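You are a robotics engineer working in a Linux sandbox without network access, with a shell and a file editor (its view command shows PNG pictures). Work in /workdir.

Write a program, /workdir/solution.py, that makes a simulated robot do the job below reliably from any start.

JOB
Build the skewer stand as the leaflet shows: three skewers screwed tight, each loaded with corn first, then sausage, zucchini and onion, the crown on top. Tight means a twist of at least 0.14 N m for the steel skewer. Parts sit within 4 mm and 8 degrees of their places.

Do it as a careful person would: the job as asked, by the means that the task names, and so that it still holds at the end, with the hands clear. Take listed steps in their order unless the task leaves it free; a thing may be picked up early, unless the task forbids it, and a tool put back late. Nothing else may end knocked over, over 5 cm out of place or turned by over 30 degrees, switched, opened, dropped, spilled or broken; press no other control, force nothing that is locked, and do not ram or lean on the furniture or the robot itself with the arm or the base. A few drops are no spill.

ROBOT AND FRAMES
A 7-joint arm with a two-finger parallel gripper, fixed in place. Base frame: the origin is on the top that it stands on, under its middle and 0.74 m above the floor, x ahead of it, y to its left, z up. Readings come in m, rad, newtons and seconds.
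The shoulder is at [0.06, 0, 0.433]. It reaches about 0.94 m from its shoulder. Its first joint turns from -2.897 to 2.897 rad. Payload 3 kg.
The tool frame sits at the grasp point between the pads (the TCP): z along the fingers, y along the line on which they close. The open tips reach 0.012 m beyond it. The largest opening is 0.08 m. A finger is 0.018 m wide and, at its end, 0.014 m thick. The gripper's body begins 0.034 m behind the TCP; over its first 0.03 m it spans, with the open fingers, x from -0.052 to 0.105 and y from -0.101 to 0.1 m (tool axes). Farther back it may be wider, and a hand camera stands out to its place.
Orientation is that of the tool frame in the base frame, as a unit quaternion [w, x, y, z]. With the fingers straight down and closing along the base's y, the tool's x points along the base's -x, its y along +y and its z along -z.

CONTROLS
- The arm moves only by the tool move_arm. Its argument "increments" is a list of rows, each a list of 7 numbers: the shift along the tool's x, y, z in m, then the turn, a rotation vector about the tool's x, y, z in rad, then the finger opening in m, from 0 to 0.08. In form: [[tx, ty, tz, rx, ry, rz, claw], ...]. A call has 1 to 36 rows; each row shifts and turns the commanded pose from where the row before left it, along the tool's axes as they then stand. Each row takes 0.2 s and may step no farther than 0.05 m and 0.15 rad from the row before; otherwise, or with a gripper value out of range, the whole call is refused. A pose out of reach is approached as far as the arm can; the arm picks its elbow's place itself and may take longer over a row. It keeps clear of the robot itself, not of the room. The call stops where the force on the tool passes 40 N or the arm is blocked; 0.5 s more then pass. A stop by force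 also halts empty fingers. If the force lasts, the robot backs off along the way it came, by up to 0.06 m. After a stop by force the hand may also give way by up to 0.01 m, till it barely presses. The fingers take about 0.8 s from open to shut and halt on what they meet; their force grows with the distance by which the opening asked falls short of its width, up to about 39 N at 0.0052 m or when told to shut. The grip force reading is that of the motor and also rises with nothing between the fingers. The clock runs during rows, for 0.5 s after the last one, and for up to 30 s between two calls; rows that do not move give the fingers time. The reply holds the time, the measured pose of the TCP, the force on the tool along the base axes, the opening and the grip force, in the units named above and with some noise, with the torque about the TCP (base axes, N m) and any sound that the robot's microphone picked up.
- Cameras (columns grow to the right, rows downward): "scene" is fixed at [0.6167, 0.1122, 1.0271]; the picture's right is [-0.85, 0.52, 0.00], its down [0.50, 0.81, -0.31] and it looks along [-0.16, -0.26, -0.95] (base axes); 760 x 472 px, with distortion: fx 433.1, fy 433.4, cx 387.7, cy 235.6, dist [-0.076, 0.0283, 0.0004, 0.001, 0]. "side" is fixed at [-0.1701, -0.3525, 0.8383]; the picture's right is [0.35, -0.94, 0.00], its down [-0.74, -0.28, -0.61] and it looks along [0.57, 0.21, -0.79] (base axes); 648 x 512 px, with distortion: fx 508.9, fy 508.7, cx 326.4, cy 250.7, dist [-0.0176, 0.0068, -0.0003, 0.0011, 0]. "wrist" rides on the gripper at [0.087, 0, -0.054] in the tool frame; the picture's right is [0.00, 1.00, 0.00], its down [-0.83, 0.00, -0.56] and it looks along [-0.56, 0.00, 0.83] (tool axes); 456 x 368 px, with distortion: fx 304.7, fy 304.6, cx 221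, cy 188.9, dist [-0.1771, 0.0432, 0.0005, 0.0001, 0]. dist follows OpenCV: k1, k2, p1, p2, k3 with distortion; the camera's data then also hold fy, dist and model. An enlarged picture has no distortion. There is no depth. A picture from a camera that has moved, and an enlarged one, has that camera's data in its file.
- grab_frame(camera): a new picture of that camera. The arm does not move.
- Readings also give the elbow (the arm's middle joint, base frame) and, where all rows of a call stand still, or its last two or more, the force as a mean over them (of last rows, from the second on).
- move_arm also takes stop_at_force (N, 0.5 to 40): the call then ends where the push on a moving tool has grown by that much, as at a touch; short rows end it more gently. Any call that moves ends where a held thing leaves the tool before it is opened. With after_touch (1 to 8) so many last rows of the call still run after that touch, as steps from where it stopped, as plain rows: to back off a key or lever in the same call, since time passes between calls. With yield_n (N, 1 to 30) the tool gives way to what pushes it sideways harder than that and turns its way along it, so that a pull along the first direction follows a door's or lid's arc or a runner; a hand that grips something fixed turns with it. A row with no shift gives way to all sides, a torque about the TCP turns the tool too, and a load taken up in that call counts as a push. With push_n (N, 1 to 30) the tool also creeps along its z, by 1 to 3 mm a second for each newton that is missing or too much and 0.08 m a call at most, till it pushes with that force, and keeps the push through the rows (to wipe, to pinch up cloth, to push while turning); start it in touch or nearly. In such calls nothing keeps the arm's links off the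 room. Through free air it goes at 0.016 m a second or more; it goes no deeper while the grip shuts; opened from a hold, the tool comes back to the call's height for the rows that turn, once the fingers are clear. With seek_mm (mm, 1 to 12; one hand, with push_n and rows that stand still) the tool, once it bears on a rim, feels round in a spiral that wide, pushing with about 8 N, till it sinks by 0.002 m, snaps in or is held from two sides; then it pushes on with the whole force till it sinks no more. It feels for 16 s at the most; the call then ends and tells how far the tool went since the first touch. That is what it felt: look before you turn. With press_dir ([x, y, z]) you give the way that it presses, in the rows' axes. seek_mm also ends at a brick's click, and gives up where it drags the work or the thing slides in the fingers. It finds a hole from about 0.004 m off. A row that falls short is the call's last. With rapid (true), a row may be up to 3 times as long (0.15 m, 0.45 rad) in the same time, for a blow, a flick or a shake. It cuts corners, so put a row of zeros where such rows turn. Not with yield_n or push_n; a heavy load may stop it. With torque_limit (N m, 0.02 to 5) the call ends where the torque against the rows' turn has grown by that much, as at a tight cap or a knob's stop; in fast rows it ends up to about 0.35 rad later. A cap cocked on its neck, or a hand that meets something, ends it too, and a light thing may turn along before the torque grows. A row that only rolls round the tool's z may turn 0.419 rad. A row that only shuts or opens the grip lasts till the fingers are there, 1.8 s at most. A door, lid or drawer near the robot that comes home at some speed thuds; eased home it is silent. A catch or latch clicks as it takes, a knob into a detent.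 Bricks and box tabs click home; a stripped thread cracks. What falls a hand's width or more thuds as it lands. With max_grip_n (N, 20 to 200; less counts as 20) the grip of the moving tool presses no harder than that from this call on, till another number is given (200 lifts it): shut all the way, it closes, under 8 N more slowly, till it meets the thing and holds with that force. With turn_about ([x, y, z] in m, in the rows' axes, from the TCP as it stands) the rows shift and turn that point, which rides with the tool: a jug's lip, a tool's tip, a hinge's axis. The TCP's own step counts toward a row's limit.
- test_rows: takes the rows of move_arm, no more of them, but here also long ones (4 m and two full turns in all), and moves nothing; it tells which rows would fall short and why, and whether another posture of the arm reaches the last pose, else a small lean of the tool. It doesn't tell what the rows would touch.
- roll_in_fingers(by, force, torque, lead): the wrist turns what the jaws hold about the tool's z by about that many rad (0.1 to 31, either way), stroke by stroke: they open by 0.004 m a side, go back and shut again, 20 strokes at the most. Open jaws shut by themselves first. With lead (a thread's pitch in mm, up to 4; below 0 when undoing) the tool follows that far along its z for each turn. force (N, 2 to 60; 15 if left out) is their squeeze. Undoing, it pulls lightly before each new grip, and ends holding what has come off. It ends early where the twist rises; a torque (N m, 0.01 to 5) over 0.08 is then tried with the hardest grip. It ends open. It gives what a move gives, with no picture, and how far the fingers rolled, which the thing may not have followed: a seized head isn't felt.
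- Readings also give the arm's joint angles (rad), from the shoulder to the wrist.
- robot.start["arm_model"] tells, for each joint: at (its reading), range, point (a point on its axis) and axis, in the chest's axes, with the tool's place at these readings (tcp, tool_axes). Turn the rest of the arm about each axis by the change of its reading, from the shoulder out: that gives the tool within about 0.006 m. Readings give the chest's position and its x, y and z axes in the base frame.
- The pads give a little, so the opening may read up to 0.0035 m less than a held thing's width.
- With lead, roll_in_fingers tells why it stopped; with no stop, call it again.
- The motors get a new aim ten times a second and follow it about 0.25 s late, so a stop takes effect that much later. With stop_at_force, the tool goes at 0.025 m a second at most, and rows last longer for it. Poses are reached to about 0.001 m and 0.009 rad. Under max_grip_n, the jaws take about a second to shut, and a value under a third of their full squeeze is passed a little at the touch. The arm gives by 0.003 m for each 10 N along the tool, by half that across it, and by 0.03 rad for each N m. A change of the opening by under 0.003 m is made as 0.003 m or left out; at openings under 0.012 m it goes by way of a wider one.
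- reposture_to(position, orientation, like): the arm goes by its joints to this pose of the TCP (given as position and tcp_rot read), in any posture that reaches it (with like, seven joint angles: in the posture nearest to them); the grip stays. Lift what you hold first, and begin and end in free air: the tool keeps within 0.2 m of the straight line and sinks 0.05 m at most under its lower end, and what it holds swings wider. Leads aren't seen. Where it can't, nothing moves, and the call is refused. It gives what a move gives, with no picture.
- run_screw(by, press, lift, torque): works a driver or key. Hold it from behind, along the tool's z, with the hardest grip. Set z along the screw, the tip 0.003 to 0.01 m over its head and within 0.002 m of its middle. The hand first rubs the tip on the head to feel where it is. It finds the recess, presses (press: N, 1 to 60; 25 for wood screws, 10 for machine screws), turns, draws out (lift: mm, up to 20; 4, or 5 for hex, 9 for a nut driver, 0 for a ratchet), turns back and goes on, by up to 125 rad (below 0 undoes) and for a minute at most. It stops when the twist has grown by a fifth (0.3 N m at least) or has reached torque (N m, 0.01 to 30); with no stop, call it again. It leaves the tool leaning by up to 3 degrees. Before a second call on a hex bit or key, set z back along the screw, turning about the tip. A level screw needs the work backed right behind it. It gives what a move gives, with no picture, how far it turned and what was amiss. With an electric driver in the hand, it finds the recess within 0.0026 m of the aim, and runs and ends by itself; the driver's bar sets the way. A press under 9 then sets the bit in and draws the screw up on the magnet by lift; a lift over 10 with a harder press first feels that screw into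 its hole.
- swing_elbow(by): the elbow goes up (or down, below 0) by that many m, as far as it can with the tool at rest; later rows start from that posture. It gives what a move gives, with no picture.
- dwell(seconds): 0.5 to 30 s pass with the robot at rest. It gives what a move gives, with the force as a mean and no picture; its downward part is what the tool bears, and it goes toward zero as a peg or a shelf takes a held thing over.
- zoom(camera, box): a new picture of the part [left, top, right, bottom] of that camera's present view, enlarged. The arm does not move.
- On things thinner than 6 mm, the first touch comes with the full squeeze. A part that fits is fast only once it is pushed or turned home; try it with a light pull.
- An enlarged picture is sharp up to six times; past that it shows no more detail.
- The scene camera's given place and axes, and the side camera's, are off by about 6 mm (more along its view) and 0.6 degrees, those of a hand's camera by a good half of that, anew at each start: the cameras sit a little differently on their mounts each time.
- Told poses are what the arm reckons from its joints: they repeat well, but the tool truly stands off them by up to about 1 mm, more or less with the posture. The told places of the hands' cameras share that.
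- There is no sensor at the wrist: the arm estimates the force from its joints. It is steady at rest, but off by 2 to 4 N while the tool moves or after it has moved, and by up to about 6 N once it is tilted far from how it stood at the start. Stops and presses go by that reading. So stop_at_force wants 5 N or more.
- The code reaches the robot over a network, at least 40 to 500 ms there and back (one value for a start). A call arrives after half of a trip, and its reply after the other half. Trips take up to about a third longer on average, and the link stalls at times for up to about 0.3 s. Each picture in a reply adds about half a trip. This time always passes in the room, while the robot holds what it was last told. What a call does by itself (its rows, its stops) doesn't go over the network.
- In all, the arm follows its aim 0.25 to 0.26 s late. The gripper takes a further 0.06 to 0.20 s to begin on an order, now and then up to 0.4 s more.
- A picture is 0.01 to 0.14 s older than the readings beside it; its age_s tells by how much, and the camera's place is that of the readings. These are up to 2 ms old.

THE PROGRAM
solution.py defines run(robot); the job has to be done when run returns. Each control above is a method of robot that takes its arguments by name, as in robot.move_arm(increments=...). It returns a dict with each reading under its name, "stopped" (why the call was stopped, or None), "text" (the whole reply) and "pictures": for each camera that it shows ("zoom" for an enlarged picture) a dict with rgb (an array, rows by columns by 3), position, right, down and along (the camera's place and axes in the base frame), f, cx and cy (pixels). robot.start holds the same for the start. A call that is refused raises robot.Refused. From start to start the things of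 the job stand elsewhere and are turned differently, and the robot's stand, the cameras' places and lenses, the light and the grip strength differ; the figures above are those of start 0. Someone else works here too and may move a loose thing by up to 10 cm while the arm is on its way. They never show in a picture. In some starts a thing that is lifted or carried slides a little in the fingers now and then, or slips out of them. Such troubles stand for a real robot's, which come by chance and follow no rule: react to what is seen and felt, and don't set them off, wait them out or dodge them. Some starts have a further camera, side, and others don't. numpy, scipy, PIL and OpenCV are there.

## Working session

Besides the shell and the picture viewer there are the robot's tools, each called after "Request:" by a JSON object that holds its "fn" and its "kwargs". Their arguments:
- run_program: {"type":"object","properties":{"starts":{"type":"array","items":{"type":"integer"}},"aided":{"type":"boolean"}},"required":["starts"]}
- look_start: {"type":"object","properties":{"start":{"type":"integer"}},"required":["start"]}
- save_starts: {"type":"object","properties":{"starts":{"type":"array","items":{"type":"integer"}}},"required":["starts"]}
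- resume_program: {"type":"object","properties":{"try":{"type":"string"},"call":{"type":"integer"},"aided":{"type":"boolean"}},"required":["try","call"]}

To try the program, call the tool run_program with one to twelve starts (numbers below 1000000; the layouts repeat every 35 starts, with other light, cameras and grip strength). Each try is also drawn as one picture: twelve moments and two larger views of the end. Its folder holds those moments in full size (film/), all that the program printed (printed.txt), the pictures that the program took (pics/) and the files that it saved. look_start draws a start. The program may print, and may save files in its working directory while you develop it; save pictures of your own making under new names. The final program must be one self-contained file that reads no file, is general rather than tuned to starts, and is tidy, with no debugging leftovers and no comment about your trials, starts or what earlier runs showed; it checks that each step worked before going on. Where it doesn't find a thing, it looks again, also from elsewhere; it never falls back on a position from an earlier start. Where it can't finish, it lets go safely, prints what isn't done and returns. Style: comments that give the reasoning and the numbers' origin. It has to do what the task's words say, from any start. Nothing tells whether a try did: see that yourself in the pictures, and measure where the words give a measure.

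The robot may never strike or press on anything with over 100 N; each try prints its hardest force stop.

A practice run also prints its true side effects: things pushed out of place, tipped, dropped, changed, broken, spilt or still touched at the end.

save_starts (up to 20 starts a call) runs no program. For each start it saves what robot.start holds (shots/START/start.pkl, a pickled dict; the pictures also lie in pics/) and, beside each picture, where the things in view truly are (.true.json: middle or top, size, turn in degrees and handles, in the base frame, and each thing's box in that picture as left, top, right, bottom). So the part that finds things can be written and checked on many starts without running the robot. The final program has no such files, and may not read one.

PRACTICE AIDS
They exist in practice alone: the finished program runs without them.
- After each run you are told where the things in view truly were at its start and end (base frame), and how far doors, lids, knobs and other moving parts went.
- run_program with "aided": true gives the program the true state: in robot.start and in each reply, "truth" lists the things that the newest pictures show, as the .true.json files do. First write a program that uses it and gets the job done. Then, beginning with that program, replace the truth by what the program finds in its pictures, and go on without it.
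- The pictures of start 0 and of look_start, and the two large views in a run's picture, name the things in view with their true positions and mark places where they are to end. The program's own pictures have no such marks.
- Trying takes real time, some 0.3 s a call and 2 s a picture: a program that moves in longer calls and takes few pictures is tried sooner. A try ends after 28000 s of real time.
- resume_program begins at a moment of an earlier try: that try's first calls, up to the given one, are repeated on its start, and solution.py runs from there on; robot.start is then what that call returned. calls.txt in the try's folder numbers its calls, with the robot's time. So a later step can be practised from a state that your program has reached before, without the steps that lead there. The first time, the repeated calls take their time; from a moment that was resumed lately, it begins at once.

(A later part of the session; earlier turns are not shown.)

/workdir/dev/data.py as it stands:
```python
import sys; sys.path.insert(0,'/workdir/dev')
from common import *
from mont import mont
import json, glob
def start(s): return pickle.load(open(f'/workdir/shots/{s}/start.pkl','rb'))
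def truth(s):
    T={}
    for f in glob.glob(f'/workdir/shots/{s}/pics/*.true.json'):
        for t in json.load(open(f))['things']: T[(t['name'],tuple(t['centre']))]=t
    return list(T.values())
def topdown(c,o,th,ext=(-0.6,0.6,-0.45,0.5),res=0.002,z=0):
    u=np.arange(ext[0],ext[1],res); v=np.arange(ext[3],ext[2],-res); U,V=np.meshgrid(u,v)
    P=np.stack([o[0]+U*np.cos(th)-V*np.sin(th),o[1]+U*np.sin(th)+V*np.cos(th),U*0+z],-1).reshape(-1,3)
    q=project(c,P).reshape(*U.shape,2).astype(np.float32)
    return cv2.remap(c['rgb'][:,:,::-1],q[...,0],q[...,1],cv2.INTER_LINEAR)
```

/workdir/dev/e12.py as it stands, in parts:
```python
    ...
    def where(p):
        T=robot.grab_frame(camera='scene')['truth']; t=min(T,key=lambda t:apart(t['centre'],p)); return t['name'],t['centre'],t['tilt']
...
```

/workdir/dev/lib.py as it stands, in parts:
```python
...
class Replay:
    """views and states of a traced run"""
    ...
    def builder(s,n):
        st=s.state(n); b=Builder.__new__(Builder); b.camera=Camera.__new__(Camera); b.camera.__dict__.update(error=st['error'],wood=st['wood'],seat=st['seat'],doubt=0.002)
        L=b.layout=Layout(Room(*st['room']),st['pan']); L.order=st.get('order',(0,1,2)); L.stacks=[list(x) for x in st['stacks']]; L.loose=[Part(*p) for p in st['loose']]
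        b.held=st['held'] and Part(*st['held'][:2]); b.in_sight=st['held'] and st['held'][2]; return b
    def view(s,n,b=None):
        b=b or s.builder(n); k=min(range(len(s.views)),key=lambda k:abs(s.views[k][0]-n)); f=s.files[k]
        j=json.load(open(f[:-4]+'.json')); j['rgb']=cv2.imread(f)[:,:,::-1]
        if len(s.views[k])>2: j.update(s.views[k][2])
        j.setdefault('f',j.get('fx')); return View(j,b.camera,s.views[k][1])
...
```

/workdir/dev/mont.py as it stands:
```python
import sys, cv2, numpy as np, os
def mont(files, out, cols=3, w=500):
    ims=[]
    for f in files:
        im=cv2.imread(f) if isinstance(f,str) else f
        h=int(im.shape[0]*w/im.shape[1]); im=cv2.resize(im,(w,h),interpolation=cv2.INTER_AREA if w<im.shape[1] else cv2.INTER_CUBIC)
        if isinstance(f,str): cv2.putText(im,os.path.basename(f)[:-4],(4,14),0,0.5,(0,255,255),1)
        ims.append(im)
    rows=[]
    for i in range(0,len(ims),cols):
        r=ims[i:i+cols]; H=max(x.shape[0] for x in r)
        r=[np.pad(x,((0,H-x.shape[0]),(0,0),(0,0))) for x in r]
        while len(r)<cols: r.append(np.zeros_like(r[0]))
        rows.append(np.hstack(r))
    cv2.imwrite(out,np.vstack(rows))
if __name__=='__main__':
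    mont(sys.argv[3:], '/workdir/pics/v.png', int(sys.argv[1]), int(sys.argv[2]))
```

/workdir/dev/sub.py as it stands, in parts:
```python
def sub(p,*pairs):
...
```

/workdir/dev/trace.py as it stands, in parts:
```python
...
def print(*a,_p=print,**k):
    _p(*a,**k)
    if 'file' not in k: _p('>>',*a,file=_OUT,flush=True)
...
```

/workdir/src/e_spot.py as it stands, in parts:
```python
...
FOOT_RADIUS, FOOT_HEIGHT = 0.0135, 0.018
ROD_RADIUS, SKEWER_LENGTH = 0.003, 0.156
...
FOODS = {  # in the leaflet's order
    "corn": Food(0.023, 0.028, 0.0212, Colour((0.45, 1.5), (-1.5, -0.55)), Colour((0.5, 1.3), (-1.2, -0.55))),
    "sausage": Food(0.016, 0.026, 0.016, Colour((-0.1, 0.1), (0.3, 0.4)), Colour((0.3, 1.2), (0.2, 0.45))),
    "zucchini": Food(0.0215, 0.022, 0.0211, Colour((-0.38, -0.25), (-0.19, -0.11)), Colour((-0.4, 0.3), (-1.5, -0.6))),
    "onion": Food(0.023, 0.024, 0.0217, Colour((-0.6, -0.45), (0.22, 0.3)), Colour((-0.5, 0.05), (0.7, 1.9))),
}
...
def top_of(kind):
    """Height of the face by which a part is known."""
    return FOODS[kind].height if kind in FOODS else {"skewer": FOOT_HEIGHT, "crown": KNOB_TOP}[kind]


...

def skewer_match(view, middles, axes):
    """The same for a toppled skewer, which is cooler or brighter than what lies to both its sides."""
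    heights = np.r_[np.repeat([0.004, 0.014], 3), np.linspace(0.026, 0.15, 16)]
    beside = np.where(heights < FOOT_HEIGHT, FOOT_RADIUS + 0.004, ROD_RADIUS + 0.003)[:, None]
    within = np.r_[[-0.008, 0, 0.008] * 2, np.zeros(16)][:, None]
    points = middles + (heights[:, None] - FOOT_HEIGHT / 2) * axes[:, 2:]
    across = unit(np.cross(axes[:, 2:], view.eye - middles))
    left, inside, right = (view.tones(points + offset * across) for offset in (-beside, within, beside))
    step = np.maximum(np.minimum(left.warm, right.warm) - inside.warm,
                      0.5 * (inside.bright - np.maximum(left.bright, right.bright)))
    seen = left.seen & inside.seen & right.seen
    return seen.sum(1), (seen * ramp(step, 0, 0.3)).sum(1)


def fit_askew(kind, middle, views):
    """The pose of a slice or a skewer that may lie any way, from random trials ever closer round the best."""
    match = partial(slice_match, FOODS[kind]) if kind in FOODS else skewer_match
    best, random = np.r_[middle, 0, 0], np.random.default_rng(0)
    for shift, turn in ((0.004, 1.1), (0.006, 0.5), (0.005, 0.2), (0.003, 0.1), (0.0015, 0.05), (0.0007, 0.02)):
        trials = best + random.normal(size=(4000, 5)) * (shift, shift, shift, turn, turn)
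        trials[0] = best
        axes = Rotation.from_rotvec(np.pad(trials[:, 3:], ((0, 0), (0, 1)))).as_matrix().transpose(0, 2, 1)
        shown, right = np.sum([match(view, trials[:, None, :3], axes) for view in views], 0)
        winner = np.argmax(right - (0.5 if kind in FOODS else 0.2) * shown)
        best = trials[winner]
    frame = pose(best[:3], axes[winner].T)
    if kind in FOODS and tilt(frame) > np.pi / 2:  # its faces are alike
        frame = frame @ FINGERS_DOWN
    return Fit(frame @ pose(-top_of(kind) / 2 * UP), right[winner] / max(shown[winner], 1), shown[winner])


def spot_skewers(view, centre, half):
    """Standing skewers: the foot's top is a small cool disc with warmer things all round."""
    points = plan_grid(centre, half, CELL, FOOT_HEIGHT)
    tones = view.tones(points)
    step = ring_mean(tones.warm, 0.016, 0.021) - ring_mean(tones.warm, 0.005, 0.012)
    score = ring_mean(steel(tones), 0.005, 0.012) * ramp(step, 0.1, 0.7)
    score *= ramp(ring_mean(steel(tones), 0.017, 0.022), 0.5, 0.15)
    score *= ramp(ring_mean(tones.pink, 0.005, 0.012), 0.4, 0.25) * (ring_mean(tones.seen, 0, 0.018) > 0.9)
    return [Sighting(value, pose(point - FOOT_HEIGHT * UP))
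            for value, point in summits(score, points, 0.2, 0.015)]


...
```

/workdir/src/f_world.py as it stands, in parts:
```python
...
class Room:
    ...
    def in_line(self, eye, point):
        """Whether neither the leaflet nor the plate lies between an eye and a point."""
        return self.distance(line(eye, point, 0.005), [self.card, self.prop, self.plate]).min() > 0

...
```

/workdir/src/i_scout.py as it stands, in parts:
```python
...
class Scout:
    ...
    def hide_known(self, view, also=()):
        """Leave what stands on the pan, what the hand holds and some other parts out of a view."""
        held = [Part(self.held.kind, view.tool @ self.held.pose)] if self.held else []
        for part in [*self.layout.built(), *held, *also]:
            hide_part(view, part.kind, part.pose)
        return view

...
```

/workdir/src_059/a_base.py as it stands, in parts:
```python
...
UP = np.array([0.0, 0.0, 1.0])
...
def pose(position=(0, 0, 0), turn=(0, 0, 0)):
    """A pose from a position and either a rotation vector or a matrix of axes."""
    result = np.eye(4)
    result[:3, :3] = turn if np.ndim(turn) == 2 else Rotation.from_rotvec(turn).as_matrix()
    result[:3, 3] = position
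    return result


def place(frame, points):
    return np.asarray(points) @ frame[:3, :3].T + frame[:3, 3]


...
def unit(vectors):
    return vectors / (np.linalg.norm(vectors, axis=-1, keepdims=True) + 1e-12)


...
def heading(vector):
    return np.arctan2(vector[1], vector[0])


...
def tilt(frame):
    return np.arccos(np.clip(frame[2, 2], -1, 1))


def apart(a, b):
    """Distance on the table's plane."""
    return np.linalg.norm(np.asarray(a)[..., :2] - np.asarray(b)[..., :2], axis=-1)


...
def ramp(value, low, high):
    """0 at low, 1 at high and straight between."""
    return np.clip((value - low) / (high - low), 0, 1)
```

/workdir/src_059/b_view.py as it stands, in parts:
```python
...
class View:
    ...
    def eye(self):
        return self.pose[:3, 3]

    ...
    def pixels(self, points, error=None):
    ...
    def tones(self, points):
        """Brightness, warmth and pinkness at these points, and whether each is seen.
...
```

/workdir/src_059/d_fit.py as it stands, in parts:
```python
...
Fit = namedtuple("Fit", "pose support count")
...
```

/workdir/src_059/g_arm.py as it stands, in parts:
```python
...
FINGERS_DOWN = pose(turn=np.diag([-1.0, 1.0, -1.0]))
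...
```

```bash
cd /workdir && cat dev/lib.py dev/trace.py dev/rig.py dev/cont.py dev/e40.py dev/mk.py dev/sub.py; cat dev/brief.sh; cat dev/t105.py; ls; ls runs 2>/dev/null | tail -20
```

```text
import sys, glob, pickle, json
sys.path.insert(0,'/workdir/dev')
exec(''.join(open(f).read() for f in sorted(glob.glob('/workdir/src/[a-y]_*.py'))))
from mont import mont
from data import truth
np.set_printoptions(precision=4,suppress=True,linewidth=200)
def surveys(only=None):
    out={}
    for f in sorted(glob.glob('/workdir/runs/01[34]_start*/log.pkl')):
        s=int(f.split('start')[1].split('/')[0])
        if only and s not in only: continue
        log,st=pickle.load(open(f,'rb')); cam=Camera(st)
        out[s]=[View(c,cam,0.08) for l,c,t in log]
    return out
def bgr(v,s=1,gam=0.8):
    return cv2.resize((255*(v.rgb[:,:,::-1]/255.)**gam).astype(np.uint8),None,fx=s,fy=s,interpolation=cv2.INTER_CUBIC)
def dots(im,q,s=1,col=(0,0,255),r=0):
    for p in q: cv2.circle(im,tuple(np.round((p+0.5)*s-0.5).astype(int)),r,col,-1)
def show(L,cols,w): mont(L,'/workdir/pics/v.png',cols,w)
KIND={'corn wheel':'corn','sausage slice':'sausage','zucchini slice':'zucchini','onion slice':'onion','steel skewer':'skewer','skewer crown':'crown','skewer pan':'pan'}
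def true_pose(t,room=None):
    k=KIND[t['name']]; c=np.array(t['centre']); yaw=np.radians(t['yaw'])
    if k=='pan': return pose(c*[1,1,0],(yaw-np.pi/2)*UP)@pose((-0.0117,0,0))
    if k=='crown': return pose(c-0.017*UP,(yaw+np.pi/2)*UP)@pose((-0.0105,0,0))
    P=pose(c)
    if t['tilt']>3 and room is not None and k in FOODS:
        l=place(inverse(room.frames[1]),c); d=np.r_[l[:2]-BOARD[0,:2],BOARD[1,:2]-l[:2]]; i=d.argmin()
        out=room.corner[:3,:3]@[[-1,0,0],[0,-1,0],[1,0,0],[0,1,0]][i]
        P=pose(c,np.cross(UP,out)*np.radians(t['tilt']))
    return P@pose(-(FOODS[k].height if k in FOODS else SKEWER_LENGTH)/2*UP)
def true_layout(s):
    room=Room(*pickle.load(open('/workdir/dev/rooms.pkl','rb'))[s]); T=[t for t in truth(s) if t['name'] in KIND]
    lay=Layout(room,[true_pose(t) for t in T if t['name']=='skewer pan'][0])
    lay.loose=[Part(KIND[t['name']],true_pose(t,room)) for t in T if t['name']!='skewer pan']
    return lay
def load(run):
    d=glob.glob(f'/workdir/runs/{run}')[0]; log,st=pickle.load(open(d+'/log.pkl','rb')); cam=Camera(st)
    files=[f for f in sorted(glob.glob(d+'/pics/*_wrist.png'),key=lambda f:int(f.split('/')[-1].split('_')[0])) if '/000_' not in f]
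    assert len(files)>=len(log),(len(files),len(log))
    for e,f in zip(log,files):
        e['file']=f; e['view']=View(dict(e['pic'],rgb=cv2.imread(f)[:,:,::-1]),cam,e['opening'])
    return log,st,cam
def offsets(shape,frame,v,reach=0.002):
    """rows: body xyz, along xyz, outward offset (m), clear, for the points in view"""
    E=shape(place(inverse(frame),v.eye)); tagged=[]
    p=Probe(v,shape,frame,reach); o,c=p.peaks()
    return np.c_[E[p.use,:6],o,c]
def calibrated(run,s):
    log,st,cam=load(run); lay=true_layout(s); cam.wood=wood_colour([e['view'] for e in log[:7]])
    V=[e['view'] for e in log if e['tag'].startswith('pan')]
    f=fit(pan_shape,lay.pan,V,(0.003,0.003,0,0,0,0.03),0.012,seat_doubt=(0.003,0.003,0.007,0.006,0.006,0.006))
    f=fit(pan_shape,f.pose,V,(0.001,0.001,0,0,0,0.01),0.003,seat_doubt=(0.002,0.002,0.002,0.004,0.004,0.004))
    cam.doubt=0.002
    for e in log: e['view']=View(dict(e['pic'],rgb=cv2.imread(e['file'])[:,:,::-1]),cam,e['opening'])
    return log,cam,f.pose
def crop(v,P,size,pts=None,n=380,gam=0.7):
    q=v.pixels(P); h=size*v.focal[0]/np.linalg.norm(P-v.eye)/2; k=2*h/n
    M=np.array([[k,0,q[0]-h],[0,k,q[1]-h]]); im=cv2.warpAffine(bgr(v,1,gam),M,(n,n),flags=cv2.INTER_CUBIC|cv2.WARP_INVERSE_MAP)
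    if pts is not None:
        for p in (v.pixels(pts)-q+h)/k: cv2.circle(im,tuple(np.round(p).astype(int).clip(-999,999)),1,(0,0,255),-1)
    return im
def drawn(v,shape,frame,size,z=0.012,**k): return crop(v,place(frame,(0,0,z)),size,place(frame,shape(place(inverse(frame),v.eye))[:,:3]),**k)
def quick(s):
    """the calibrated views of run 016, from the stored calibration"""
    log,st,cam=load(f'016_start{s}'); cam.error,cam.wood,pan=pickle.load(open('/workdir/dev/cal.pkl','rb'))[s]; cam.doubt=0.002
    for e in log: e['view']=View(dict(e['pic'],rgb=cv2.imread(e['file'])[:,:,::-1]),cam,e['opening'])
    return log,cam,pan
class Replay:
    """views and states of a traced run"""
    def __init__(s,run):
        s.dir=glob.glob(f'/workdir/runs/{run}')[0]; d=pickle.load(open(s.dir+'/states.pkl','rb')); s.states,s.views=d[:2]; s.calls=d[2] if len(d)>2 else None
        s.files=[f for f in sorted(glob.glob(s.dir+'/pics/*_wrist.png'),key=lambda f:int(f.split('/')[-1].split('_')[0])) if '/000_' not in f]
    def state(s,n):
        ks=sorted(s.states); return s.states[max([k for k in ks if k<=n] or ks[:1])]
    def builder(s,n):
        st=s.state(n); b=Builder.__new__(Builder); b.camera=Camera.__new__(Camera); b.camera.__dict__.update(error=st['error'],wood=st['wood'],seat=st['seat'],doubt=0.002)
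        L=b.layout=Layout(Room(*st['room']),st['pan']); L.order=st.get('order',(0,1,2)); L.stacks=[list(x) for x in st['stacks']]; L.loose=[Part(*p) for p in st['loose']]
        b.held=st['held'] and Part(*st['held'][:2]); b.in_sight=st['held'] and st['held'][2]; return b
    def view(s,n,b=None):
        b=b or s.builder(n); k=min(range(len(s.views)),key=lambda k:abs(s.views[k][0]-n)); f=s.files[k]
        j=json.load(open(f[:-4]+'.json')); j['rgb']=cv2.imread(f)[:,:,::-1]
        if len(s.views[k])>2: j.update(s.views[k][2])
        j.setdefault('f',j.get('fx')); return View(j,b.camera,s.views[k][1])
def masked(v): im=bgr(v); im[v.open==0]=im[v.open==0]//2+np.uint8([60,0,0]); return im
def true_at(R,n,room):
    """true parts at call n of an aided run (the newest truth that lists them)"""
    T=next((c[10] for c in R.calls if c[0]>=n and c[10]),None)
    return [Part(KIND[t['name']],true_pose(t,room)) for t in T or [] if t['name'] in KIND and t['name']!='skewer pan']
def fk(s,q):
    """joint points and axes in the base frame"""
    m=pickle.load(open(f'/workdir/shots/{s}/start.pkl','rb'))['arm_model']; T=pose((0,0,0.433)); pts=[];axs=[]
    for k in range(7):
        p,a=np.array(m['point'][k]),unit(np.array(m['axis'][k])); pts.append(place(T,p)); axs.append(T[:3,:3]@a)
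        T=T@pose(p,a*(q[k]-m['at'][k]))@pose(-p)
    return np.array(pts),np.array(axs),T@pose(m['tcp'],np.transpose(m['tool_axes']))
def tool_of(c): w,x,y,z=c[4]; return pose(c[3],Rotation.from_quat([x,y,z,w]).as_matrix())
# dev only: prints what the job does, and the truth beside it when aided
import time as _time, traceback as _tb, pickle
np.set_printoptions(precision=4,suppress=True,linewidth=200)
_KIND={'corn wheel':'corn','sausage slice':'sausage','zucchini slice':'zucchini','onion slice':'onion','steel skewer':'skewer','skewer crown':'crown','skewer pan':'pan'}
class _Spy:
    def __init__(s,r): s.r=r; s.start=r.start; s.Refused=r.Refused; s.n=0; s.t=0; s.truth=r.start.get('truth')
    def __getattr__(s,name):
        f=getattr(s.r,name)
        def g(**k):
            s.n+=1; o=f(**k); s.t=o.get('time',s.t)
            if o.get('truth'): s.truth=o['truth']
            _CALLS.append((s.n,s.t,name,*[o.get(k) for k in ('position','tcp_rot','joint angles','wrist_force','wrist_torque','opening','stopped','truth')]))
            heard=[l for l in o['text'].split('\n') if l.startswith('heard')]
            if o.get('stopped') or heard: _say(s,'  !',(o.get('stopped') or '').split(';')[0].replace('the force on the tool changed by as much as was asked','touch')[:150],*heard,'z',o['position'][2],'F',o['wrist_force'])
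            return o
        return g
_OUT=open('trace.txt','w'); _CALLS=[]
def _say(r,*a): print('%d/%.0f'%(r.n,r.t),*a,file=_OUT,flush=True)
def print(*a,_p=print,**k):
    _p(*a,**k)
    if 'file' not in k: _p('>>',*a,file=_OUT,flush=True)
def _near(r,kind,p):
    c=[t for t in (r.truth or []) if _KIND.get(t['name'])==kind]
    if not c: return ''
    t=min(c,key=lambda t:np.linalg.norm(np.array(t['centre'])-p)); return 'true-est %s tilt %s'%(((np.array(t['centre'])-p)*1e3).round(1),t['tilt'])
def _mid(kind,P): return place(P,(0.0105,0,0.017) if kind=='crown' else (0,0,(FOODS[kind].height if kind in FOODS else 0.156)/2))
def _wrap(cls,name,after,before=None):
    f=getattr(cls,name)
    def g(self,*a,**k):
        if before: before(self,*a,**k)
        o=f(self,*a,**k)
        if after: after(self,o,*a,**k)
        return o
    setattr(cls,name,g)
_VIEWS=[]
def _looked(s,v): (_VIEWS.append((s.robot.n,v.opening,dict(position=v.told[:3,3],right=v.told[:3,0],down=v.told[:3,1],along=v.told[:3,2]))),_keep(s))
_wrap(Scout,'look',_looked)
def _state(s):
    L=s.layout
    return dict(error=s.camera.error,wood=s.camera.wood,seat=s.camera.seat,room=(L.room.corner,*L.room.frames),pan=L.pan,order=L.order,stacks=[list(x) for x in L.stacks],loose=[(p.kind,p.pose,p.belief) for p in L.loose],held=s.held and (s.held.kind,s.held.pose,s.in_sight))
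_STATES={}
def _keep(s):
    if s.layout: _STATES[s.robot.n]=_state(s)
def _surveyed(s,o):
    _say(s.robot,'surveyed; seat',(s.camera.error[:3,3]*1e3).round(1),'pan',s.layout.pan[:2,3],_near(s.robot,'pan',place(s.layout.pan,(0.0117,0,0.013))),{k:[round(float(p.belief),1) for p in s.layout.loose if p.kind==k] for k in NEEDED})
_wrap(Scout,'survey',_surveyed)
_wrap(Scout,'locate',lambda s,o,part,views:(len(views)>1 or not o) and _say(s.robot,'  locate',len(views),part.kind,o,part.spot.round(3),'tilt %.0f'%np.degrees(tilt(part.pose)),_near(s.robot,part.kind,_mid(part.kind,part.pose))))
_wrap(Handler,'close_in',lambda s,p,part,*a:_say(s.robot,'  plan gap %.0f lean %.2f r %.2f twist %.0f q3 %.2f'%(p.gap*1e3,np.pi-tilt(p.path[0]),apart(part.spot,SHOULDER),np.degrees(polar(p.path[0])[3]),s.arm.reading['joint angles'][2])))
def _cg(s,view):
    _keep(s); P=view.tool@s.held.pose; now=s.measure_held(view,s.in_sight,0.002); d=inverse(s.in_sight)@now.pose
    _say(s.robot,'  held o',s.arm.reading['opening'],'ref-est',((s.in_sight-s.held.pose)[:3,3]*1e3).round(1),'now-ref',((now.pose-s.in_sight)[:3,3]*1e3).round(1),'%.1f deg s%.2f'%(np.degrees(np.linalg.norm(rotation_vector(d))),now.support),_near(s.robot,s.held.kind,_mid(s.held.kind,P)))
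_wrap(Handler,'check_grip',None,_cg)
_wrap(Scout,'locate_pan',lambda s,o,v:apart(s._pan[:3,3],s.layout.pan[:3,3])>0.0006 and _say(s.robot,'  pan moved',((s.layout.pan-s._pan)[:2,3]*1e3).round(1),'%.2f deg'%np.degrees(rotation_vector(s.layout.pan@inverse(s._pan))[2])),lambda s,v:setattr(s,'_pan',s.layout.pan))
_wrap(Scout,'follow_pan',lambda s,o,**k:_say(s.robot,'  follow_pan',((s.layout.pan-s._pan0)[:2,3]*1e3).round(1),'%.2f deg'%np.degrees(rotation_vector(s.layout.pan@inverse(s._pan0))[2]),_near(s.robot,'pan',place(s.layout.pan,(0.0117,0,0.013)))),lambda s,**k:setattr(s,'_pan0',s.layout.pan))
def _st(a,o,point,target,n): a._aim=(point,target); a._off=(place(a.tool,point)-target)[:2]
_wrap(Arm,'steer',_st)
_wrap(Arm,'sink',lambda a,o,*x,**k:k and hasattr(a,'_off') and _say(a.robot,'  sink off',(a._off*1e3).round(1),'->',((place(a.tool,a._aim[0])-a._aim[1])[:2]*1e3).round(1),'z %.4f'%place(a.tool,a._aim[0])[2]))
_wrap(Arm,'swing_to',None,lambda a,g:a.robot.n>40 and _say(a.robot,'  reposture from',np.round(a.reading['joint angles'],2)))
for _n in ('screw_on','tighten','load','set_down'):
    _wrap(Builder,_n,None,lambda s,*a,_n=_n:(_keep(s),_say(s.robot,_n.upper(),*a)))
def _tr(s,index,*a): _say(s.robot,'  skewer',[(t['centre'][2],t['yaw'],t['tilt']) for t in (s.robot.truth or []) if t['name']=='steel skewer' and apart(t['centre'],s.layout.stud(index)[:3,3])<0.02])
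_wrap(Builder,'screw_on',lambda s,o,i:_tr(s,i)); _wrap(Builder,'tighten',lambda s,o,i:(_tr(s,i),))
_wrap(Builder,'wrench',lambda s,o,*a:_say(s.robot,'  twist %.2f'%o,_CALLS[-4][8]))
_wrap(Scout,'in_place',lambda s,o,part:_say(s.robot,'  in_place',o,'looks',sum(v[0]>s._n0 for v in _VIEWS),_near(s.robot,part.kind,_mid(part.kind,part.pose))),lambda s,p:setattr(s,'_n0',s.robot.n))
def _sw(a):
    out=unit(Posture(a.tool[None]).wrist[0]-SHOULDER); left,e=unit(np.cross(UP,out)),a.reading['elbow']-SHOULDER
    return np.arctan2(e@left,e@np.cross(out,left))
_wrap(Arm,'lift_elbow',lambda a,o:abs(a._s[0])>0.2 and _say(a.robot,'  elbow %.2f -> %.2f q3 %.2f'%(a._s[0],_sw(a),a.reading['joint angles'][2]),((a.tool-a._s[1])[:3,3]*1e3).round(1)),lambda a:setattr(a,'_s',(_sw(a),a.tool)))
_wrap(Layout,'best_pull',lambda s,o,part,like:print('pull',part.kind,o))
_wrap(Layout,'plan_draw',lambda s,o,like:o and print('draw',o[0].work,o[0].gap))
_run=run
def run(robot):
    spy=_Spy(robot); t0=_time.time()
    try: _run(spy)
    except Exception: print(_tb.format_exc())
    finally:
        _say(spy,'END real %.0f cpu %.0f'%(_time.time()-t0,_time.process_time())); pickle.dump((_STATES,_VIEWS,_CALLS),open('states.pkl','wb'))
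_wrap(Scout,'search_fallen',lambda s,o,kind,first:_say(s.robot,'  fallen',kind,o and (o.spot.round(3),'tilt %.0f'%np.degrees(tilt(o.pose)),_near(s.robot,kind,_mid(kind,o.pose)))))
_wrap(Handler,'reach_down',lambda s,p,plans,what:'fallen' in what and _say(s.robot,'  pick up gap %.0f lean %.2f later %.2f'%(p.gap*1e3,np.pi-tilt(p.path[0]),np.pi-tilt(p.work))))
def restore(robot,run,n):
    S=pickle.load(open(f'/workdir/runs/{run}/states.pkl','rb'))[0]; st=S[max(k for k in S if k<=n)]
    b=Builder.__new__(Builder); b.robot=robot; b.arm=Arm(robot); b.camera=Camera.__new__(Camera); b.camera.__dict__.update(error=st['error'],wood=st['wood'],seat=st['seat'],doubt=0.002)
    L=b.layout=Layout(Room(*st['room']),st['pan']); L.order=st.get('order',(0,1,2)); L.stacks=[list(x) for x in st['stacks']]; L.loose=[Part(*p) for p in st['loose']]
    b.held=st['held'] and Part(*st['held'][:2]); b.in_sight=st['held'] and st['held'][2]; b.surveyed=True; b.way_out=[]; b.to_spin=0
    if b.held: b.arm.opening=0.0
    return b
def yaw(b,i,ref):
    T=b.robot.grab_frame(camera='scene')['truth']
    f=lambda T:[t['yaw'] for t in T if t['name']=='steel skewer' and apart(t['centre'],b.layout.stud(i)[:3,3])<0.02]
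    if not f(T): T=T+b.robot.grab_frame(camera='wrist')['truth']
    s=f(T); p=[t for t in T if t['name']=='skewer pan'][0]
    return (int(wrap(ref-(s[0]-p['yaw']),360)) if s else None),p['centre'][:2],p['yaw']
def gripat(side,roll,lean,h,x,z):
    turn = Rotation.align_vectors([UP, (1, 0, 0)], [unit(np.array([lean, roll * side, -1])), (1, 0, 0)],weights=[np.inf, 1])[0].as_matrix()
    return pose(h * UP, turn) @ pose((-x, 0, -z))
def gripuv(side,roll,lean,u,v,w=0):
    return shifted(gripat(side,roll,lean,0,0,0),(u*1e-3,w*1e-3,v*1e-3))
class Rig:
    def __init__(s,robot,run,n,i,ref,N=200):
        s.b=b=restore(robot,run,n); s.a=b.arm; s.i=i; s.ref=ref; s.N=N
        s.p=b.layout.plan_tighten(i)[0]; b.reach_down([s.p],'foot'); s.frame=s.p.path[0]@inverse(gripat(1,0.13,0.75,0.025,0,0.0105))
    def Y(s): return yaw(s.b,s.i,s.ref)
    def stroke(s,start,ang,step=0.07,**k):
        a=s.a; a.grip(0.0,max_grip_n=s.N); s.o=a.reading['opening']
        a.send(a.rows(s.b.turning(s.i,start,ang,step)),**k); a.grip(0.04); s.b.move([start])
    def loosen(s,start):
        L=s.b.turning(s.i,start,0.26)[-1]; s.b.move([L]); y=s.y
        for _ in range(5):
            if y<-19: break
            s.stroke(L,-min(0.26,np.radians(y+25))); y=s.Y()[0]
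        s.y=y
    y=-24
    def test(s,tag,grip,n=3,back=None,**k):
        s.loosen(s.frame@back if back is not None else s.p.path[0]); y0=s.y; start=s.frame@grip
        if not s.a.follow([start],stop_at_force=8): print(tag,'touch'); s.b.move([s.p.path[0]]); return
        for _ in range(n): s.stroke(start,0.26,**k)
        y=s.Y(); s.y=y[0]; print(tag,y0,'->',y[0],'o %.1f'%(s.o*1e3))
class Rig2:
    def __init__(s,robot,run,n,i,ref,N=200):
        s.b=restore(robot,run,n); s.a=s.b.arm; s.i=i; s.ref=ref; s.N=N; s.y=s.Y()[0]
    def Y(s): return yaw(s.b,s.i,s.ref)
    def at(s,deg): return s.b.turning(s.i,s.start,np.radians(deg)+1e-9)[-1]
    def reach(s,grip,sweep=6):
        b=s.b; y=s.Y(); b.layout.pan=shifted(b.layout.pan,np.r_[np.subtract(y[1],s.p0),0]) if hasattr(s,'p0') and apart(y[1],s.p0)>0.0015 else b.layout.pan
        if not hasattr(s,'p0') or apart(y[1],s.p0)>0.0015: s.p0=y[1]
        p=b.layout.plan_turn(s.i,grip,HOVER-0.025,0.04,[sweep])[0]; b.reach_down([p],'foot'); s.start=p.path[0]; s.pos=0; return p
    def go(s,deg,step=0.13,**k):
        if abs(deg-s.pos)>1e-6: s.b.move([s.at(d) for d in np.linspace(s.pos,deg,2+int(abs(np.radians(deg-s.pos))/step))[1:]],**k); s.pos=deg
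    def stroke(s,a,b,step=0.07,**k):
        s.go(a); s.a.grip(0.0,max_grip_n=s.N); s.go(b,step,**k); s.a.grip(0.04); s.y=s.Y()[0]; return s.y
    def loosen(s):
        if s.y<-16: return
        s.reach(gripuv(-1,0.13,0.75,-3,30))
        L=[]
        for a,b in ((45,20),(25,0),(35,10),(45,0),(40,0),(35,0),(45,0),(40,0),(35,0),(45,0),(40,0),(35,0)):
            if s.y<-16: break
            L.append(s.stroke(a,b,0.14))
        _say(s.b.robot,'  loosened',L); L[-1]>-16 and print('stuck')
        s.go(0); s.b.withdraw()
    def test(s,tag,strokes,grip=None,**k):
        s.loosen(); L=[s.y]; p=s.reach(gripuv(1,0.13,0.75,-6.3,33.4) if grip is None else grip)
        L+=[s.stroke(*x,**k) for x in strokes]; print(tag,L,s.Y()[1:],'gap %.0f'%(p.gap*1e3)); s.go(0); s.b.withdraw()
def _run(robot):
    import json
    run_, n, first, last = json.load(open('/workdir/dev/cont.json'))
    b = restore(robot, run_, n); steps = b.steps(); names = list(steps)
    names = names[names.index(first):names.index(last) + 1]
    for k, name in enumerate(names):
        step = steps[name]
        if k == 0:
            tries = []
            def step(f=step):
                tries.append(1)
                if len(tries) == 1: raise Setback('resumed')
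                f()
        if not b.persist(name, step, b.recover): print('FAILED', name); break
    else: print('done')
def _run(robot):
    import json
    run_, n, twist = json.load(open('/workdir/dev/e40.json'))
    b = restore(robot, run_, n); L = b.layout
    for k, kind in enumerate(FOODS):
        def topple():
            part = min(b.sure_of(kind), key=lambda p: abs(apart(p.spot, SHOULDER) - 0.45))
            grip = pose((0, 0, 0.02)) @ FINGERS_DOWN @ pose(turn=(0, -0.45, 0))
            plan = b.reach_down(best_first(L.ranked(ways_out(part.pose @ YAWS @ grip), 0.07, 0, b.arm.tool, without=part)), 'x')
            b.arm.grip(0.0, max_grip_n=20); L.loose.remove(part); b.held = Part(kind, inverse(grip)); b.withdraw()
            for spot_ in L.free_places(kind, b.arm.tool[:3, 3])[:20]:
                tools = pose(spot_ + 0.034 * UP) @ YAWS @ FINGERS_DOWN @ pose(turn=(0, 0.95, 0))
                plans = [p for p in best_first(L.ranked(descents(tools, 0.18), 0.07, 0, hand_pose(spot_, twist + k))) if p.gap > 0.006]
                if plans: break
            p = b.first_in_reach(plans, 'tip'); b.travel(p.path[-1]); b.way_out = p.path; b.move(p.path[::-1], stop_at_force=8)
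            b.let_go(); b.arm.grip(0.08); b.withdraw(); return spot_
        try: where = topple()
        except Setback as e: print('no topple', e); b.get_free(); continue
        T = lambda: [(t['centre'], t['tilt']) for t in robot.grab_frame(camera='scene')['truth'] if _KIND.get(t['name']) == kind]
        print(kind, where, T())
        b.persist('find', lambda: b.find(kind, 3, [where]), b.recover)
        print(kind, T())
        b.persist('load', lambda: b.load(kind, 0), b.recover)
# builds solution.py = src + the given dev files
import sys,glob
src=''.join(open(f).read() for f in sorted(glob.glob('/workdir/src/[a-y]_*.py')))
for f in sys.argv[1:]: src+='\n'+open(f).read()
open('/workdir/solution.py','w').write(src)
def sub(p,*pairs):
    p='/workdir/'+p; s=open(p).read()
    for a,b in zip(pairs[::2],pairs[1::2]):
        if isinstance(a,tuple):
            i=s.index(a[0]); j=s.index(a[1],i) if a[1] else len(s); s=s[:i]+b+s[j:]
        else:
            assert a in s,(p,a); s=s.replace(a,b)
    open(p,'w').write(s)
#!/bin/bash
# the unusual lines of a run's traces
for d in /workdir/runs/$1; do echo "== $(basename $d) $(tail -1 $d/trace.txt) pecks: $(awk '/SCREW_ON|LOAD/{if(n>1)printf "%s:%d ",k,n; n=0;k=$2$3} /sink off/{n++} END{if(n>1)printf "%s:%d",k,n}' $d/trace.txt)"
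grep -B${2:-0} -A${3:-0} ">>\|left the tool\|blocked\|limit at\|in_place False\|crack" $d/trace.txt | cut -c1-175; done
from lib import *
import time
rng=np.random.default_rng(1); L=[]
for run,P,n0 in (('064_start100',(0.144,-0.398,0.014),231),('064_start104',(0.41,-0.002,0.014),74),('064_start104',(0.34,-0.07,0.014),249),('064_start111',(0.089,-0.43,0.014),133)):
    R=Replay(run); b=R.builder(n0+40); P=np.array(P); C=[]
    known=[p for p in b.layout.loose if p.belief>0.6 and apart(p.spot,P)>0.04]
    for n,*_ in R.views:
        if n0<n<n0+36:
            v=b.hide_known(R.view(n,b),known); q=v.pixels(P)
            if 40<q[0]<416 and 40<q[1]<320 and (P-v.eye)@v.pose[:3,2]>0 and np.linalg.norm(v.eye-P)<0.55 and b.layout.room.in_line(v.eye,P): C.append((n,v))
    for n,v in C:
        S=[m for m in spot_askew(v,'skewer') if b.layout.room.shows(v.eye,m)]
        print(' ',n,'d %.2f'%np.linalg.norm(v.eye-P),[((m-P)[:2]*1e3).round().tolist() for m in S],[round(o.score,2) for o in spot(v,'skewer',P,0.04,0.0)])
    for k in range(5):
        V=[C[i][1] for i in rng.choice(len(C),min(4,len(C)),replace=False)]; t0=time.time()
        S=min(sum((spot_askew(v,'skewer') for v in V),[]),key=lambda m:apart(m,P)+rng.normal()*0.01)
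        F=fit_askew('skewer',S,V)
        print(run,S.round(3),'->',place(F.pose,0.009*UP).round(4),'mid',place(F.pose,0.078*UP).round(4),'tilt %.0f head %.0f sup %.2f n %d'%(np.degrees(tilt(F.pose)),np.degrees(heading(F.pose[:3,2])),F.support,F.count),'%.1fs'%(time.time()-t0))
        L.append(crop(V[0],place(F.pose,0.07*UP),0.22,place(F.pose,line((0,0,0),(0,0,0.156),0.012)),n=260))
show(L,5,260)
dev
pics
runs
shots
solution.py
src
src_022
src_027
src_035
src_046
src_058
src_059
start0
trace.txt
059_start71
059_start93
059_start94
059_start97
060_start66
061_start70
062_start63
063_start63
064_start100
064_start101
064_start102
064_start103
064_start104
064_start105
064_start106
064_start107
064_start108
064_start109
064_start110
064_start111
```

```bash
cd /workdir/dev && cp -r ../src ../src_064x && cat t94.py | head -40; cat t95.py | head -40; cat > t106.py <<'EOF'
from lib import *
for run,n0 in (('064_start100',231),('064_start104',74),('064_start104',249),('064_start111',133)):
    R=Replay(run)
    for c in R.calls:
        if c[0]>n0+3 and c[10]:
            T=[t for t in c[10] if t['name']=='steel skewer' and t['tilt']>20]
            if T: print(run,c[0],[{k:t[k] for k in ('centre','size','tilt','yaw')} for t in T]); break
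EOF
python3 t106.py
```

```text
from lib import *
import time
L=[]
for run,kind,P,sets in (('059_start66','onion',(0.412,-0.425,0.022),[(464,467,472),(484,486,488),(541,544,557),(464,467),(620,622,628)]),('059_start70','zucchini',(0.299,-0.324,0.021),[(493,496,500),(561,564,570),(604,620,625),(493,496),(582,588,593)])):
    R=Replay(run); P=np.array(P); f=FOODS[kind]
    for ns in sets:
        b=R.builder(ns[0]); V=[b.hide_known(R.view(n,b)) for n in ns]
        S=spot_skin(V[0],f); print(np.round(S,3).tolist()); S=min(S,key=lambda p:apart(p,P)); t0=time.time()
        F=fit_by_colour(f,S,V); m=place(F.pose,f.height/2*UP)
        G=fit(SHAPES[kind],F.pose,V,(0.002,0.002,0.002,0.08,0.08,0),0.005); g=place(G.pose,f.height/2*UP)
        print(kind,ns,((m-P)*1e3).round(1),'tilt %.0f head %.0f sup %.2f n %.0f'%(np.degrees(tilt(F.pose)),np.degrees(heading(F.pose[:3,2])),F.support,F.count),'|',((g-P)*1e3).round(1),'tilt %.0f head %.0f sup %.2f'%(np.degrees(tilt(G.pose)),np.degrees(heading(G.pose[:3,2])),G.support),'%.1fs'%(time.time()-t0))
        L.append(drawn(V[0],SHAPES[kind],F.pose,0.08,n=260))
show(L,5,260)
from lib import *
import time
for run,kind,P,ns in (('059_start66','onion',(0.412,-0.425,0.022),(464,467,472)),('059_start70','zucchini',(0.299,-0.324,0.021),(493,496,500))):
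    R=Replay(run); f=FOODS[kind]; b=R.builder(ns[0]); V=[b.hide_known(R.view(n,b)) for n in ns]
    S=min(spot_skin(V[0],f),key=lambda p:apart(p,P)); F=fit_by_colour(f,S,V); part=Part(kind,F.pose); t0=time.time()
    plans=b.layout.plan_pick_up(part,V[0].tool); print(kind,'tilt',tilt(F.pose),len(plans),time.time()-t0)
    for p in plans[:5]:
        h=inverse(p.path[0])@part.pose
        print('  merit %.1f gap %.1f lean %.2f rel %.2f later %.2f'%(p.merit*1e3,p.gap*1e3,np.pi-tilt(p.path[0]),np.pi-tilt(h),np.pi-tilt(p.work)),polar(p.path[0]).round(2))
    # false candidates
    for k,f in FOODS.items():
        for v in V:
            for m in spot_skin(v,f):
                if b.layout.room.on_table(m,0.01) and b.layout.room.in_line(v.eye,m):
                    near=min(b.layout.loose,key=lambda p:apart(p.spot,m)); G=fit_by_colour(f,m,V)
                    print('   ',k,m.round(3),near.kind,'%.3f'%apart(near.spot,m),'pan %.3f'%apart(m,b.layout.pan[:3,3]),'sup %.2f n %.0f tilt %.0f'%(G.support,G.count,np.degrees(tilt(G.pose))))
064_start104 78 [{'centre': [0.384, 0.061, 0.031], 'size': [0.028, 0.028, 0.156], 'tilt': 77, 'yaw': -164.0}]
064_start104 253 [{'centre': [0.381, 0.057, 0.028], 'size': [0.028, 0.028, 0.156], 'tilt': 79, 'yaw': -152.0}]
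064_start111 137 [{'centre': [0.15, -0.448, 0.009], 'size': [0.028, 0.028, 0.156], 'tilt': 95, 'yaw': -94.0}]
```

```bash
cd /workdir/dev && python3 - <<'EOF'
from sub import sub
sub('src/e_spot.py',('def skewer_match','def fit_askew'),'''def skewer_match(view, middles, axes):
    """The same for a toppled skewer: its upper side is cooler or brighter than what lies to its left and right."""
    heights = np.r_[np.repeat([0.004, 0.014], 3), np.linspace(0.026, 0.15, 16)][:, None]
    radii = np.where(heights < FOOT_HEIGHT, FOOT_RADIUS, ROD_RADIUS)
    within = np.r_[[-0.006, 0, 0.006] * 2, np.zeros(16)][:, None]
    points = middles + (heights - FOOT_HEIGHT / 2) * axes[:, 2:]
    across = unit(np.cross(axes[:, 2:], view.eye - middles))
    left, right = (view.tones(points + side * (radii + 0.0035) * across) for side in (-1, 1))
    inside = view.tones(points + within * across + BIAS * radii * UP)
    step = np.maximum(np.minimum(left.warm, right.warm) - inside.warm,
                      0.5 * (inside.bright - np.maximum(left.bright, right.bright)))
    seen = left.seen & inside.seen & right.seen
    return seen.sum(1), (seen * ramp(step, 0, 0.3)).sum(1)


''')
EOF
cat > t107.py <<'EOF'
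import lib
from lib import *
import time
CASES=(('064_start100',(0.144,-0.398,0.014),231,None),('064_start104',(0.41,-0.002,0.014),74,(0.384,0.061,0.031,77)),('064_start104',(0.34,-0.07,0.014),249,None),('064_start111',(0.089,-0.43,0.014),133,(0.15,-0.448,0.009,95)))
for run,P,n0,T in CASES:
    R=Replay(run); b=R.builder(n0+40); P=np.array(P); C=[]
    known=[p for p in b.layout.loose if p.belief>0.6 and apart(p.spot,P)>0.04]
    for n,*_ in R.views:
        if n0<n<n0+36:
            v=b.hide_known(R.view(n,b),known); q=v.pixels(P)
            if 40<q[0]<416 and 40<q[1]<320 and (P-v.eye)@v.pose[:3,2]>0 and np.linalg.norm(v.eye-P)<0.55 and b.layout.room.in_line(v.eye,P): C.append((n,v))
    for bias in (0,0.4,0.7,1.0):
        lib.BIAS=bias; rng=np.random.default_rng(1); out=[]
        for k in range(8):
            V=[C[i][1] for i in rng.choice(len(C),min(3,len(C)),replace=False)]
            F=fit_askew('skewer',P+rng.normal(size=3)*(0.005,0.005,0),V)
            out.append([*place(F.pose,0.009*UP)*1e3,*place(F.pose,0.078*UP)*1e3,np.degrees(tilt(F.pose)),np.degrees(heading(F.pose[:3,2])),F.support*100,F.count])
        print(run,len(C),bias,np.median(out,0).round(1),'sd',np.std(out,0).round(1),T)
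EOF
OMP_NUM_THREADS=1 python3 t107.py
```

```text
064_start100 7 0 [ 136.7 -394.8   19.3  138.9 -459.3   42.3   70.6  -88.1   90.    59.5] sd [ 0.9  0.7  1.4  7.3 21.1 32.6 34.8 86.6 11.5  5.9] None
064_start100 7 0.4 [ 136.4 -394.9   14.6  139.1 -459.    39.6   69.4  -87.7   89.7   59. ] sd [ 0.7  1.1  1.8  6.3 20.9 30.3 32.7 30.2 11.4  5.5] None
064_start100 7 0.7 [ 137.  -394.3   11.   139.2 -457.6   38.2   67.1  -87.8   89.8   56.5] sd [0.8 1.9 2.2 1.  3.2 2.7 3.3 1.6 3.3 5.3] None
064_start100 7 1.0 [ 136.6 -395.7   11.1  138.8 -456.8   38.3   66.8  -87.9   88.7   59.5] sd [ 0.7  1.6  2.7  5.9 20.2 31.  33.8 87.5 10.7  5.5] None
064_start104 5 0 [396.   -9.5  21.7 384.   57.4  33.   81.1  99.9 100.   66. ] sd [ 0.8  1.3  2.2  3.4 11.3 25.5 24.6  1.1 12.7  0. ] (0.384, 0.061, 0.031, 77)
064_start104 5 0.4 [395.5  -9.3  18.1 384.1  57.1  32.5  77.8  99.8 100.   66. ] sd [0.7 1.5 3.1 0.5 1.8 2.3 1.5 0.4 0.2 0. ] (0.384, 0.061, 0.031, 77)
064_start104 5 0.7 [395.   -8.6  15.3 383.6  57.7  29.4  77.8  99.6 100.   66. ] sd [0.5 0.8 1.5 0.4 1.  1.2 1.6 0.3 0.  0. ] (0.384, 0.061, 0.031, 77)
064_start104 5 1.0 [394.7  -7.8  13.8 383.2  58.7  29.1  77.4  99.8 100.   66. ] sd [0.5 0.6 0.9 0.3 0.7 1.2 0.8 0.5 0.1 0. ] (0.384, 0.061, 0.031, 77)
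064_start104 7 0 [ 349.1  -79.8   12.7  390.1 -126.4   44.4   62.9  -49.2   71.2   49.5] sd [ 5.   4.7  4.2  4.4  5.1  2.9  2.7  1.9 10.9  9.1] None
064_start104 7 0.4 [ 350.8  -80.8   12.3  390.6 -126.9   43.5   62.6  -49.1   70.4   48. ] sd [ 5.3  6.5  4.2  5.6  6.3  3.7  1.6  1.  13.9 10.5] None
064_start104 7 0.7 [ 352.8  -83.2    9.8  392.3 -128.8   43.2   62.   -49.3   78.4   47.5] sd [ 6.   7.1  3.9  6.1  6.7  3.9  1.3  0.9 14.7  9.8] None
064_start104 7 1.0 [ 354.4  -84.9    9.6  393.8 -130.8   42.8   61.4  -49.5   83.8   51.5] sd [ 7.3  7.   1.8  5.8  6.6  3.7  2.6  1.1 16.1  9. ] None
064_start111 9 0 [  85.9 -428.4   20.8  151.4 -447.1   10.9   98.4  -16.   100.    57.5] sd [1.2 1.7 4.2 1.6 0.4 1.5 3.3 1.8 0.1 4. ] (0.15, -0.448, 0.009, 95)
064_start111 9 0.4 [  85.4 -429.1   19.2  150.8 -447.2    9.1   97.7  -15.7  100.    58. ] sd [0.7 1.8 3.3 0.7 0.4 1.4 2.9 1.7 0.2 4. ] (0.15, -0.448, 0.009, 95)
064_start111 9 0.7 [  85.3 -428.5   17.3  150.9 -447.     8.4   97.4  -15.1   99.7   57.5] sd [1.3 1.8 3.2 0.9 0.7 1.2 2.8 1.6 0.4 4.1] (0.15, -0.448, 0.009, 95)
064_start111 9 1.0 [  84.4 -428.7   14.   150.2 -447.1    6.4   95.7  -15.1   98.6   57.5] sd [1.  1.  1.5 1.3 0.3 1.6 1.9 1.  1.1 4.2] (0.15, -0.448, 0.009, 95)
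```

```bash
cd /workdir/dev && python3 - <<'EOF'
from sub import sub
sub('src/e_spot.py','BIAS * radii','0.8 * radii',('def fit_askew','def spot_skewers'),'''def fit_askew(kind, middle, views):
    """The pose of a slice or a skewer that may lie any way, from random trials ever closer round the best."""
    match = partial(slice_match, FOODS[kind]) if kind in FOODS else skewer_match
    best, random = np.tile([*middle, 0, 0], (20, 1)), np.random.default_rng(0)
    for shift, turn in ((0.004, 1.1), (0.005, 0.4), (0.004, 0.15), (0.003, 0.07), (0.0015, 0.04), (0.0007, 0.02)):
        trials = np.vstack([best, *(best + random.normal(size=(200, *best.shape)) * (shift, shift, shift, turn, turn))])
        axes = Rotation.from_rotvec(np.pad(trials[:, 3:], ((0, 0), (0, 1)))).as_matrix().transpose(0, 2, 1)
        shown, right = np.sum([match(view, trials[:, None, :3], axes) for view in views], 0)
        order = np.argsort((0.5 if kind in FOODS else 0.2) * shown - right)
        best, winner = trials[order[:len(best)]], order[0]
    frame = pose(best[0, :3], axes[winner].T)
    if kind in FOODS and tilt(frame) > np.pi / 2:  # its faces are alike
        frame = frame @ FINGERS_DOWN
    return Fit(frame @ pose(-top_of(kind) / 2 * UP), right[winner] / max(shown[winner], 1), shown[winner])


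''')
EOF
sed -i 's/for bias in (0,0.4,0.7,1.0)/for bias in (0.8,)/; s/range(8)/range(24)/' t107.py; time OMP_NUM_THREADS=1 python3 t107.py
```

```text
064_start100 7 0.8 [ 136.5 -395.4   11.5  139.  -457.8   37.4   67.9  -87.7   88.5   61. ] sd [ 0.9  1.5  2.6  4.3  3.  21.2 19.   4.5  3.9  5. ] None
064_start104 5 0.8 [394.8  -8.4  15.3 383.7  57.9  29.9  77.2  99.5 100.   66. ] sd [0.6 0.7 1.5 0.3 0.9 1.8 1.6 0.5 0.  0. ] (0.384, 0.061, 0.031, 77)
064_start104 7 0.8 [ 356.5  -86.1   11.9  394.9 -131.5   45.4   60.4  -49.9   90.3   44.5] sd [1.7 1.6 2.1 1.2 1.5 1.7 1.9 1.3 5.  7.5] None
064_start111 9 0.8 [  84.5 -429.    16.5  150.5 -446.8    7.9   97.4  -14.9   99.1   57. ] sd [1.3 1.6 3.  1.3 0.6 1.2 2.3 1.4 0.9 4.8] (0.15, -0.448, 0.009, 95)
real	0m58.641s
user	0m42.898s
sys	0m15.701s
```

```bash
cd /workdir/dev && cat > t108.py <<'EOF'
from lib import *
CASES=(('064_start100',(0.144,-0.398,0.014),231,None),)
for run,P,n0,T in CASES:
    R=Replay(run); b=R.builder(n0+40); P=np.array(P); C=[]
    known=[p for p in b.layout.loose if p.belief>0.6 and apart(p.spot,P)>0.04]
    for n,*_ in R.views:
        if n0<n<n0+36:
            v=b.hide_known(R.view(n,b),known); q=v.pixels(P)
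            if 40<q[0]<416 and 40<q[1]<320 and (P-v.eye)@v.pose[:3,2]>0 and np.linalg.norm(v.eye-P)<0.55 and b.layout.room.in_line(v.eye,P): C.append((n,v))
    print([(n,v.eye.round(2).tolist()) for n,v in C])
    rng=np.random.default_rng(1)
    for k in range(24):
        I=rng.choice(len(C),min(3,len(C)),replace=False); V=[C[i][1] for i in I]
        F=fit_askew('skewer',P+rng.normal(size=3)*(0.005,0.005,0),V)
        o=np.array([*place(F.pose,0.009*UP)*1e3,*place(F.pose,0.078*UP)*1e3,np.degrees(tilt(F.pose)),np.degrees(heading(F.pose[:3,2])),F.support*100,F.count])
        if abs(o[6]-68)>5: print([C[i][0] for i in I],o.round(0))
EOF
OMP_NUM_THREADS=1 python3 t108.py
```

```text
[(233, [0.16, -0.36, 0.33]), (235, [0.06, -0.26, 0.31]), (251, [0.2, -0.49, 0.29]), (253, [-0.01, -0.33, 0.32]), (255, [0.4, -0.37, 0.29]), (257, [0.06, -0.44, 0.38]), (259, [0.23, -0.57, 0.36])]
[235, 257, 255] [ 136. -398.   13.  152. -453.  -25.  124.  -74.   81.   61.]
[251, 259, 255] [ 134. -394.    8.  142. -452.   44.   58.  -83.   95.   53.]
[235, 255, 257] [ 137. -398.   13.  152. -453.  -26.  124.  -75.   81.   61.]
[251, 255, 259] [ 135. -395.    8.  142. -453.   44.   58.  -83.   97.   52.]
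[255, 257, 235] [ 137. -397.   13.  152. -453.  -25.  124.  -75.   80.   61.]
```

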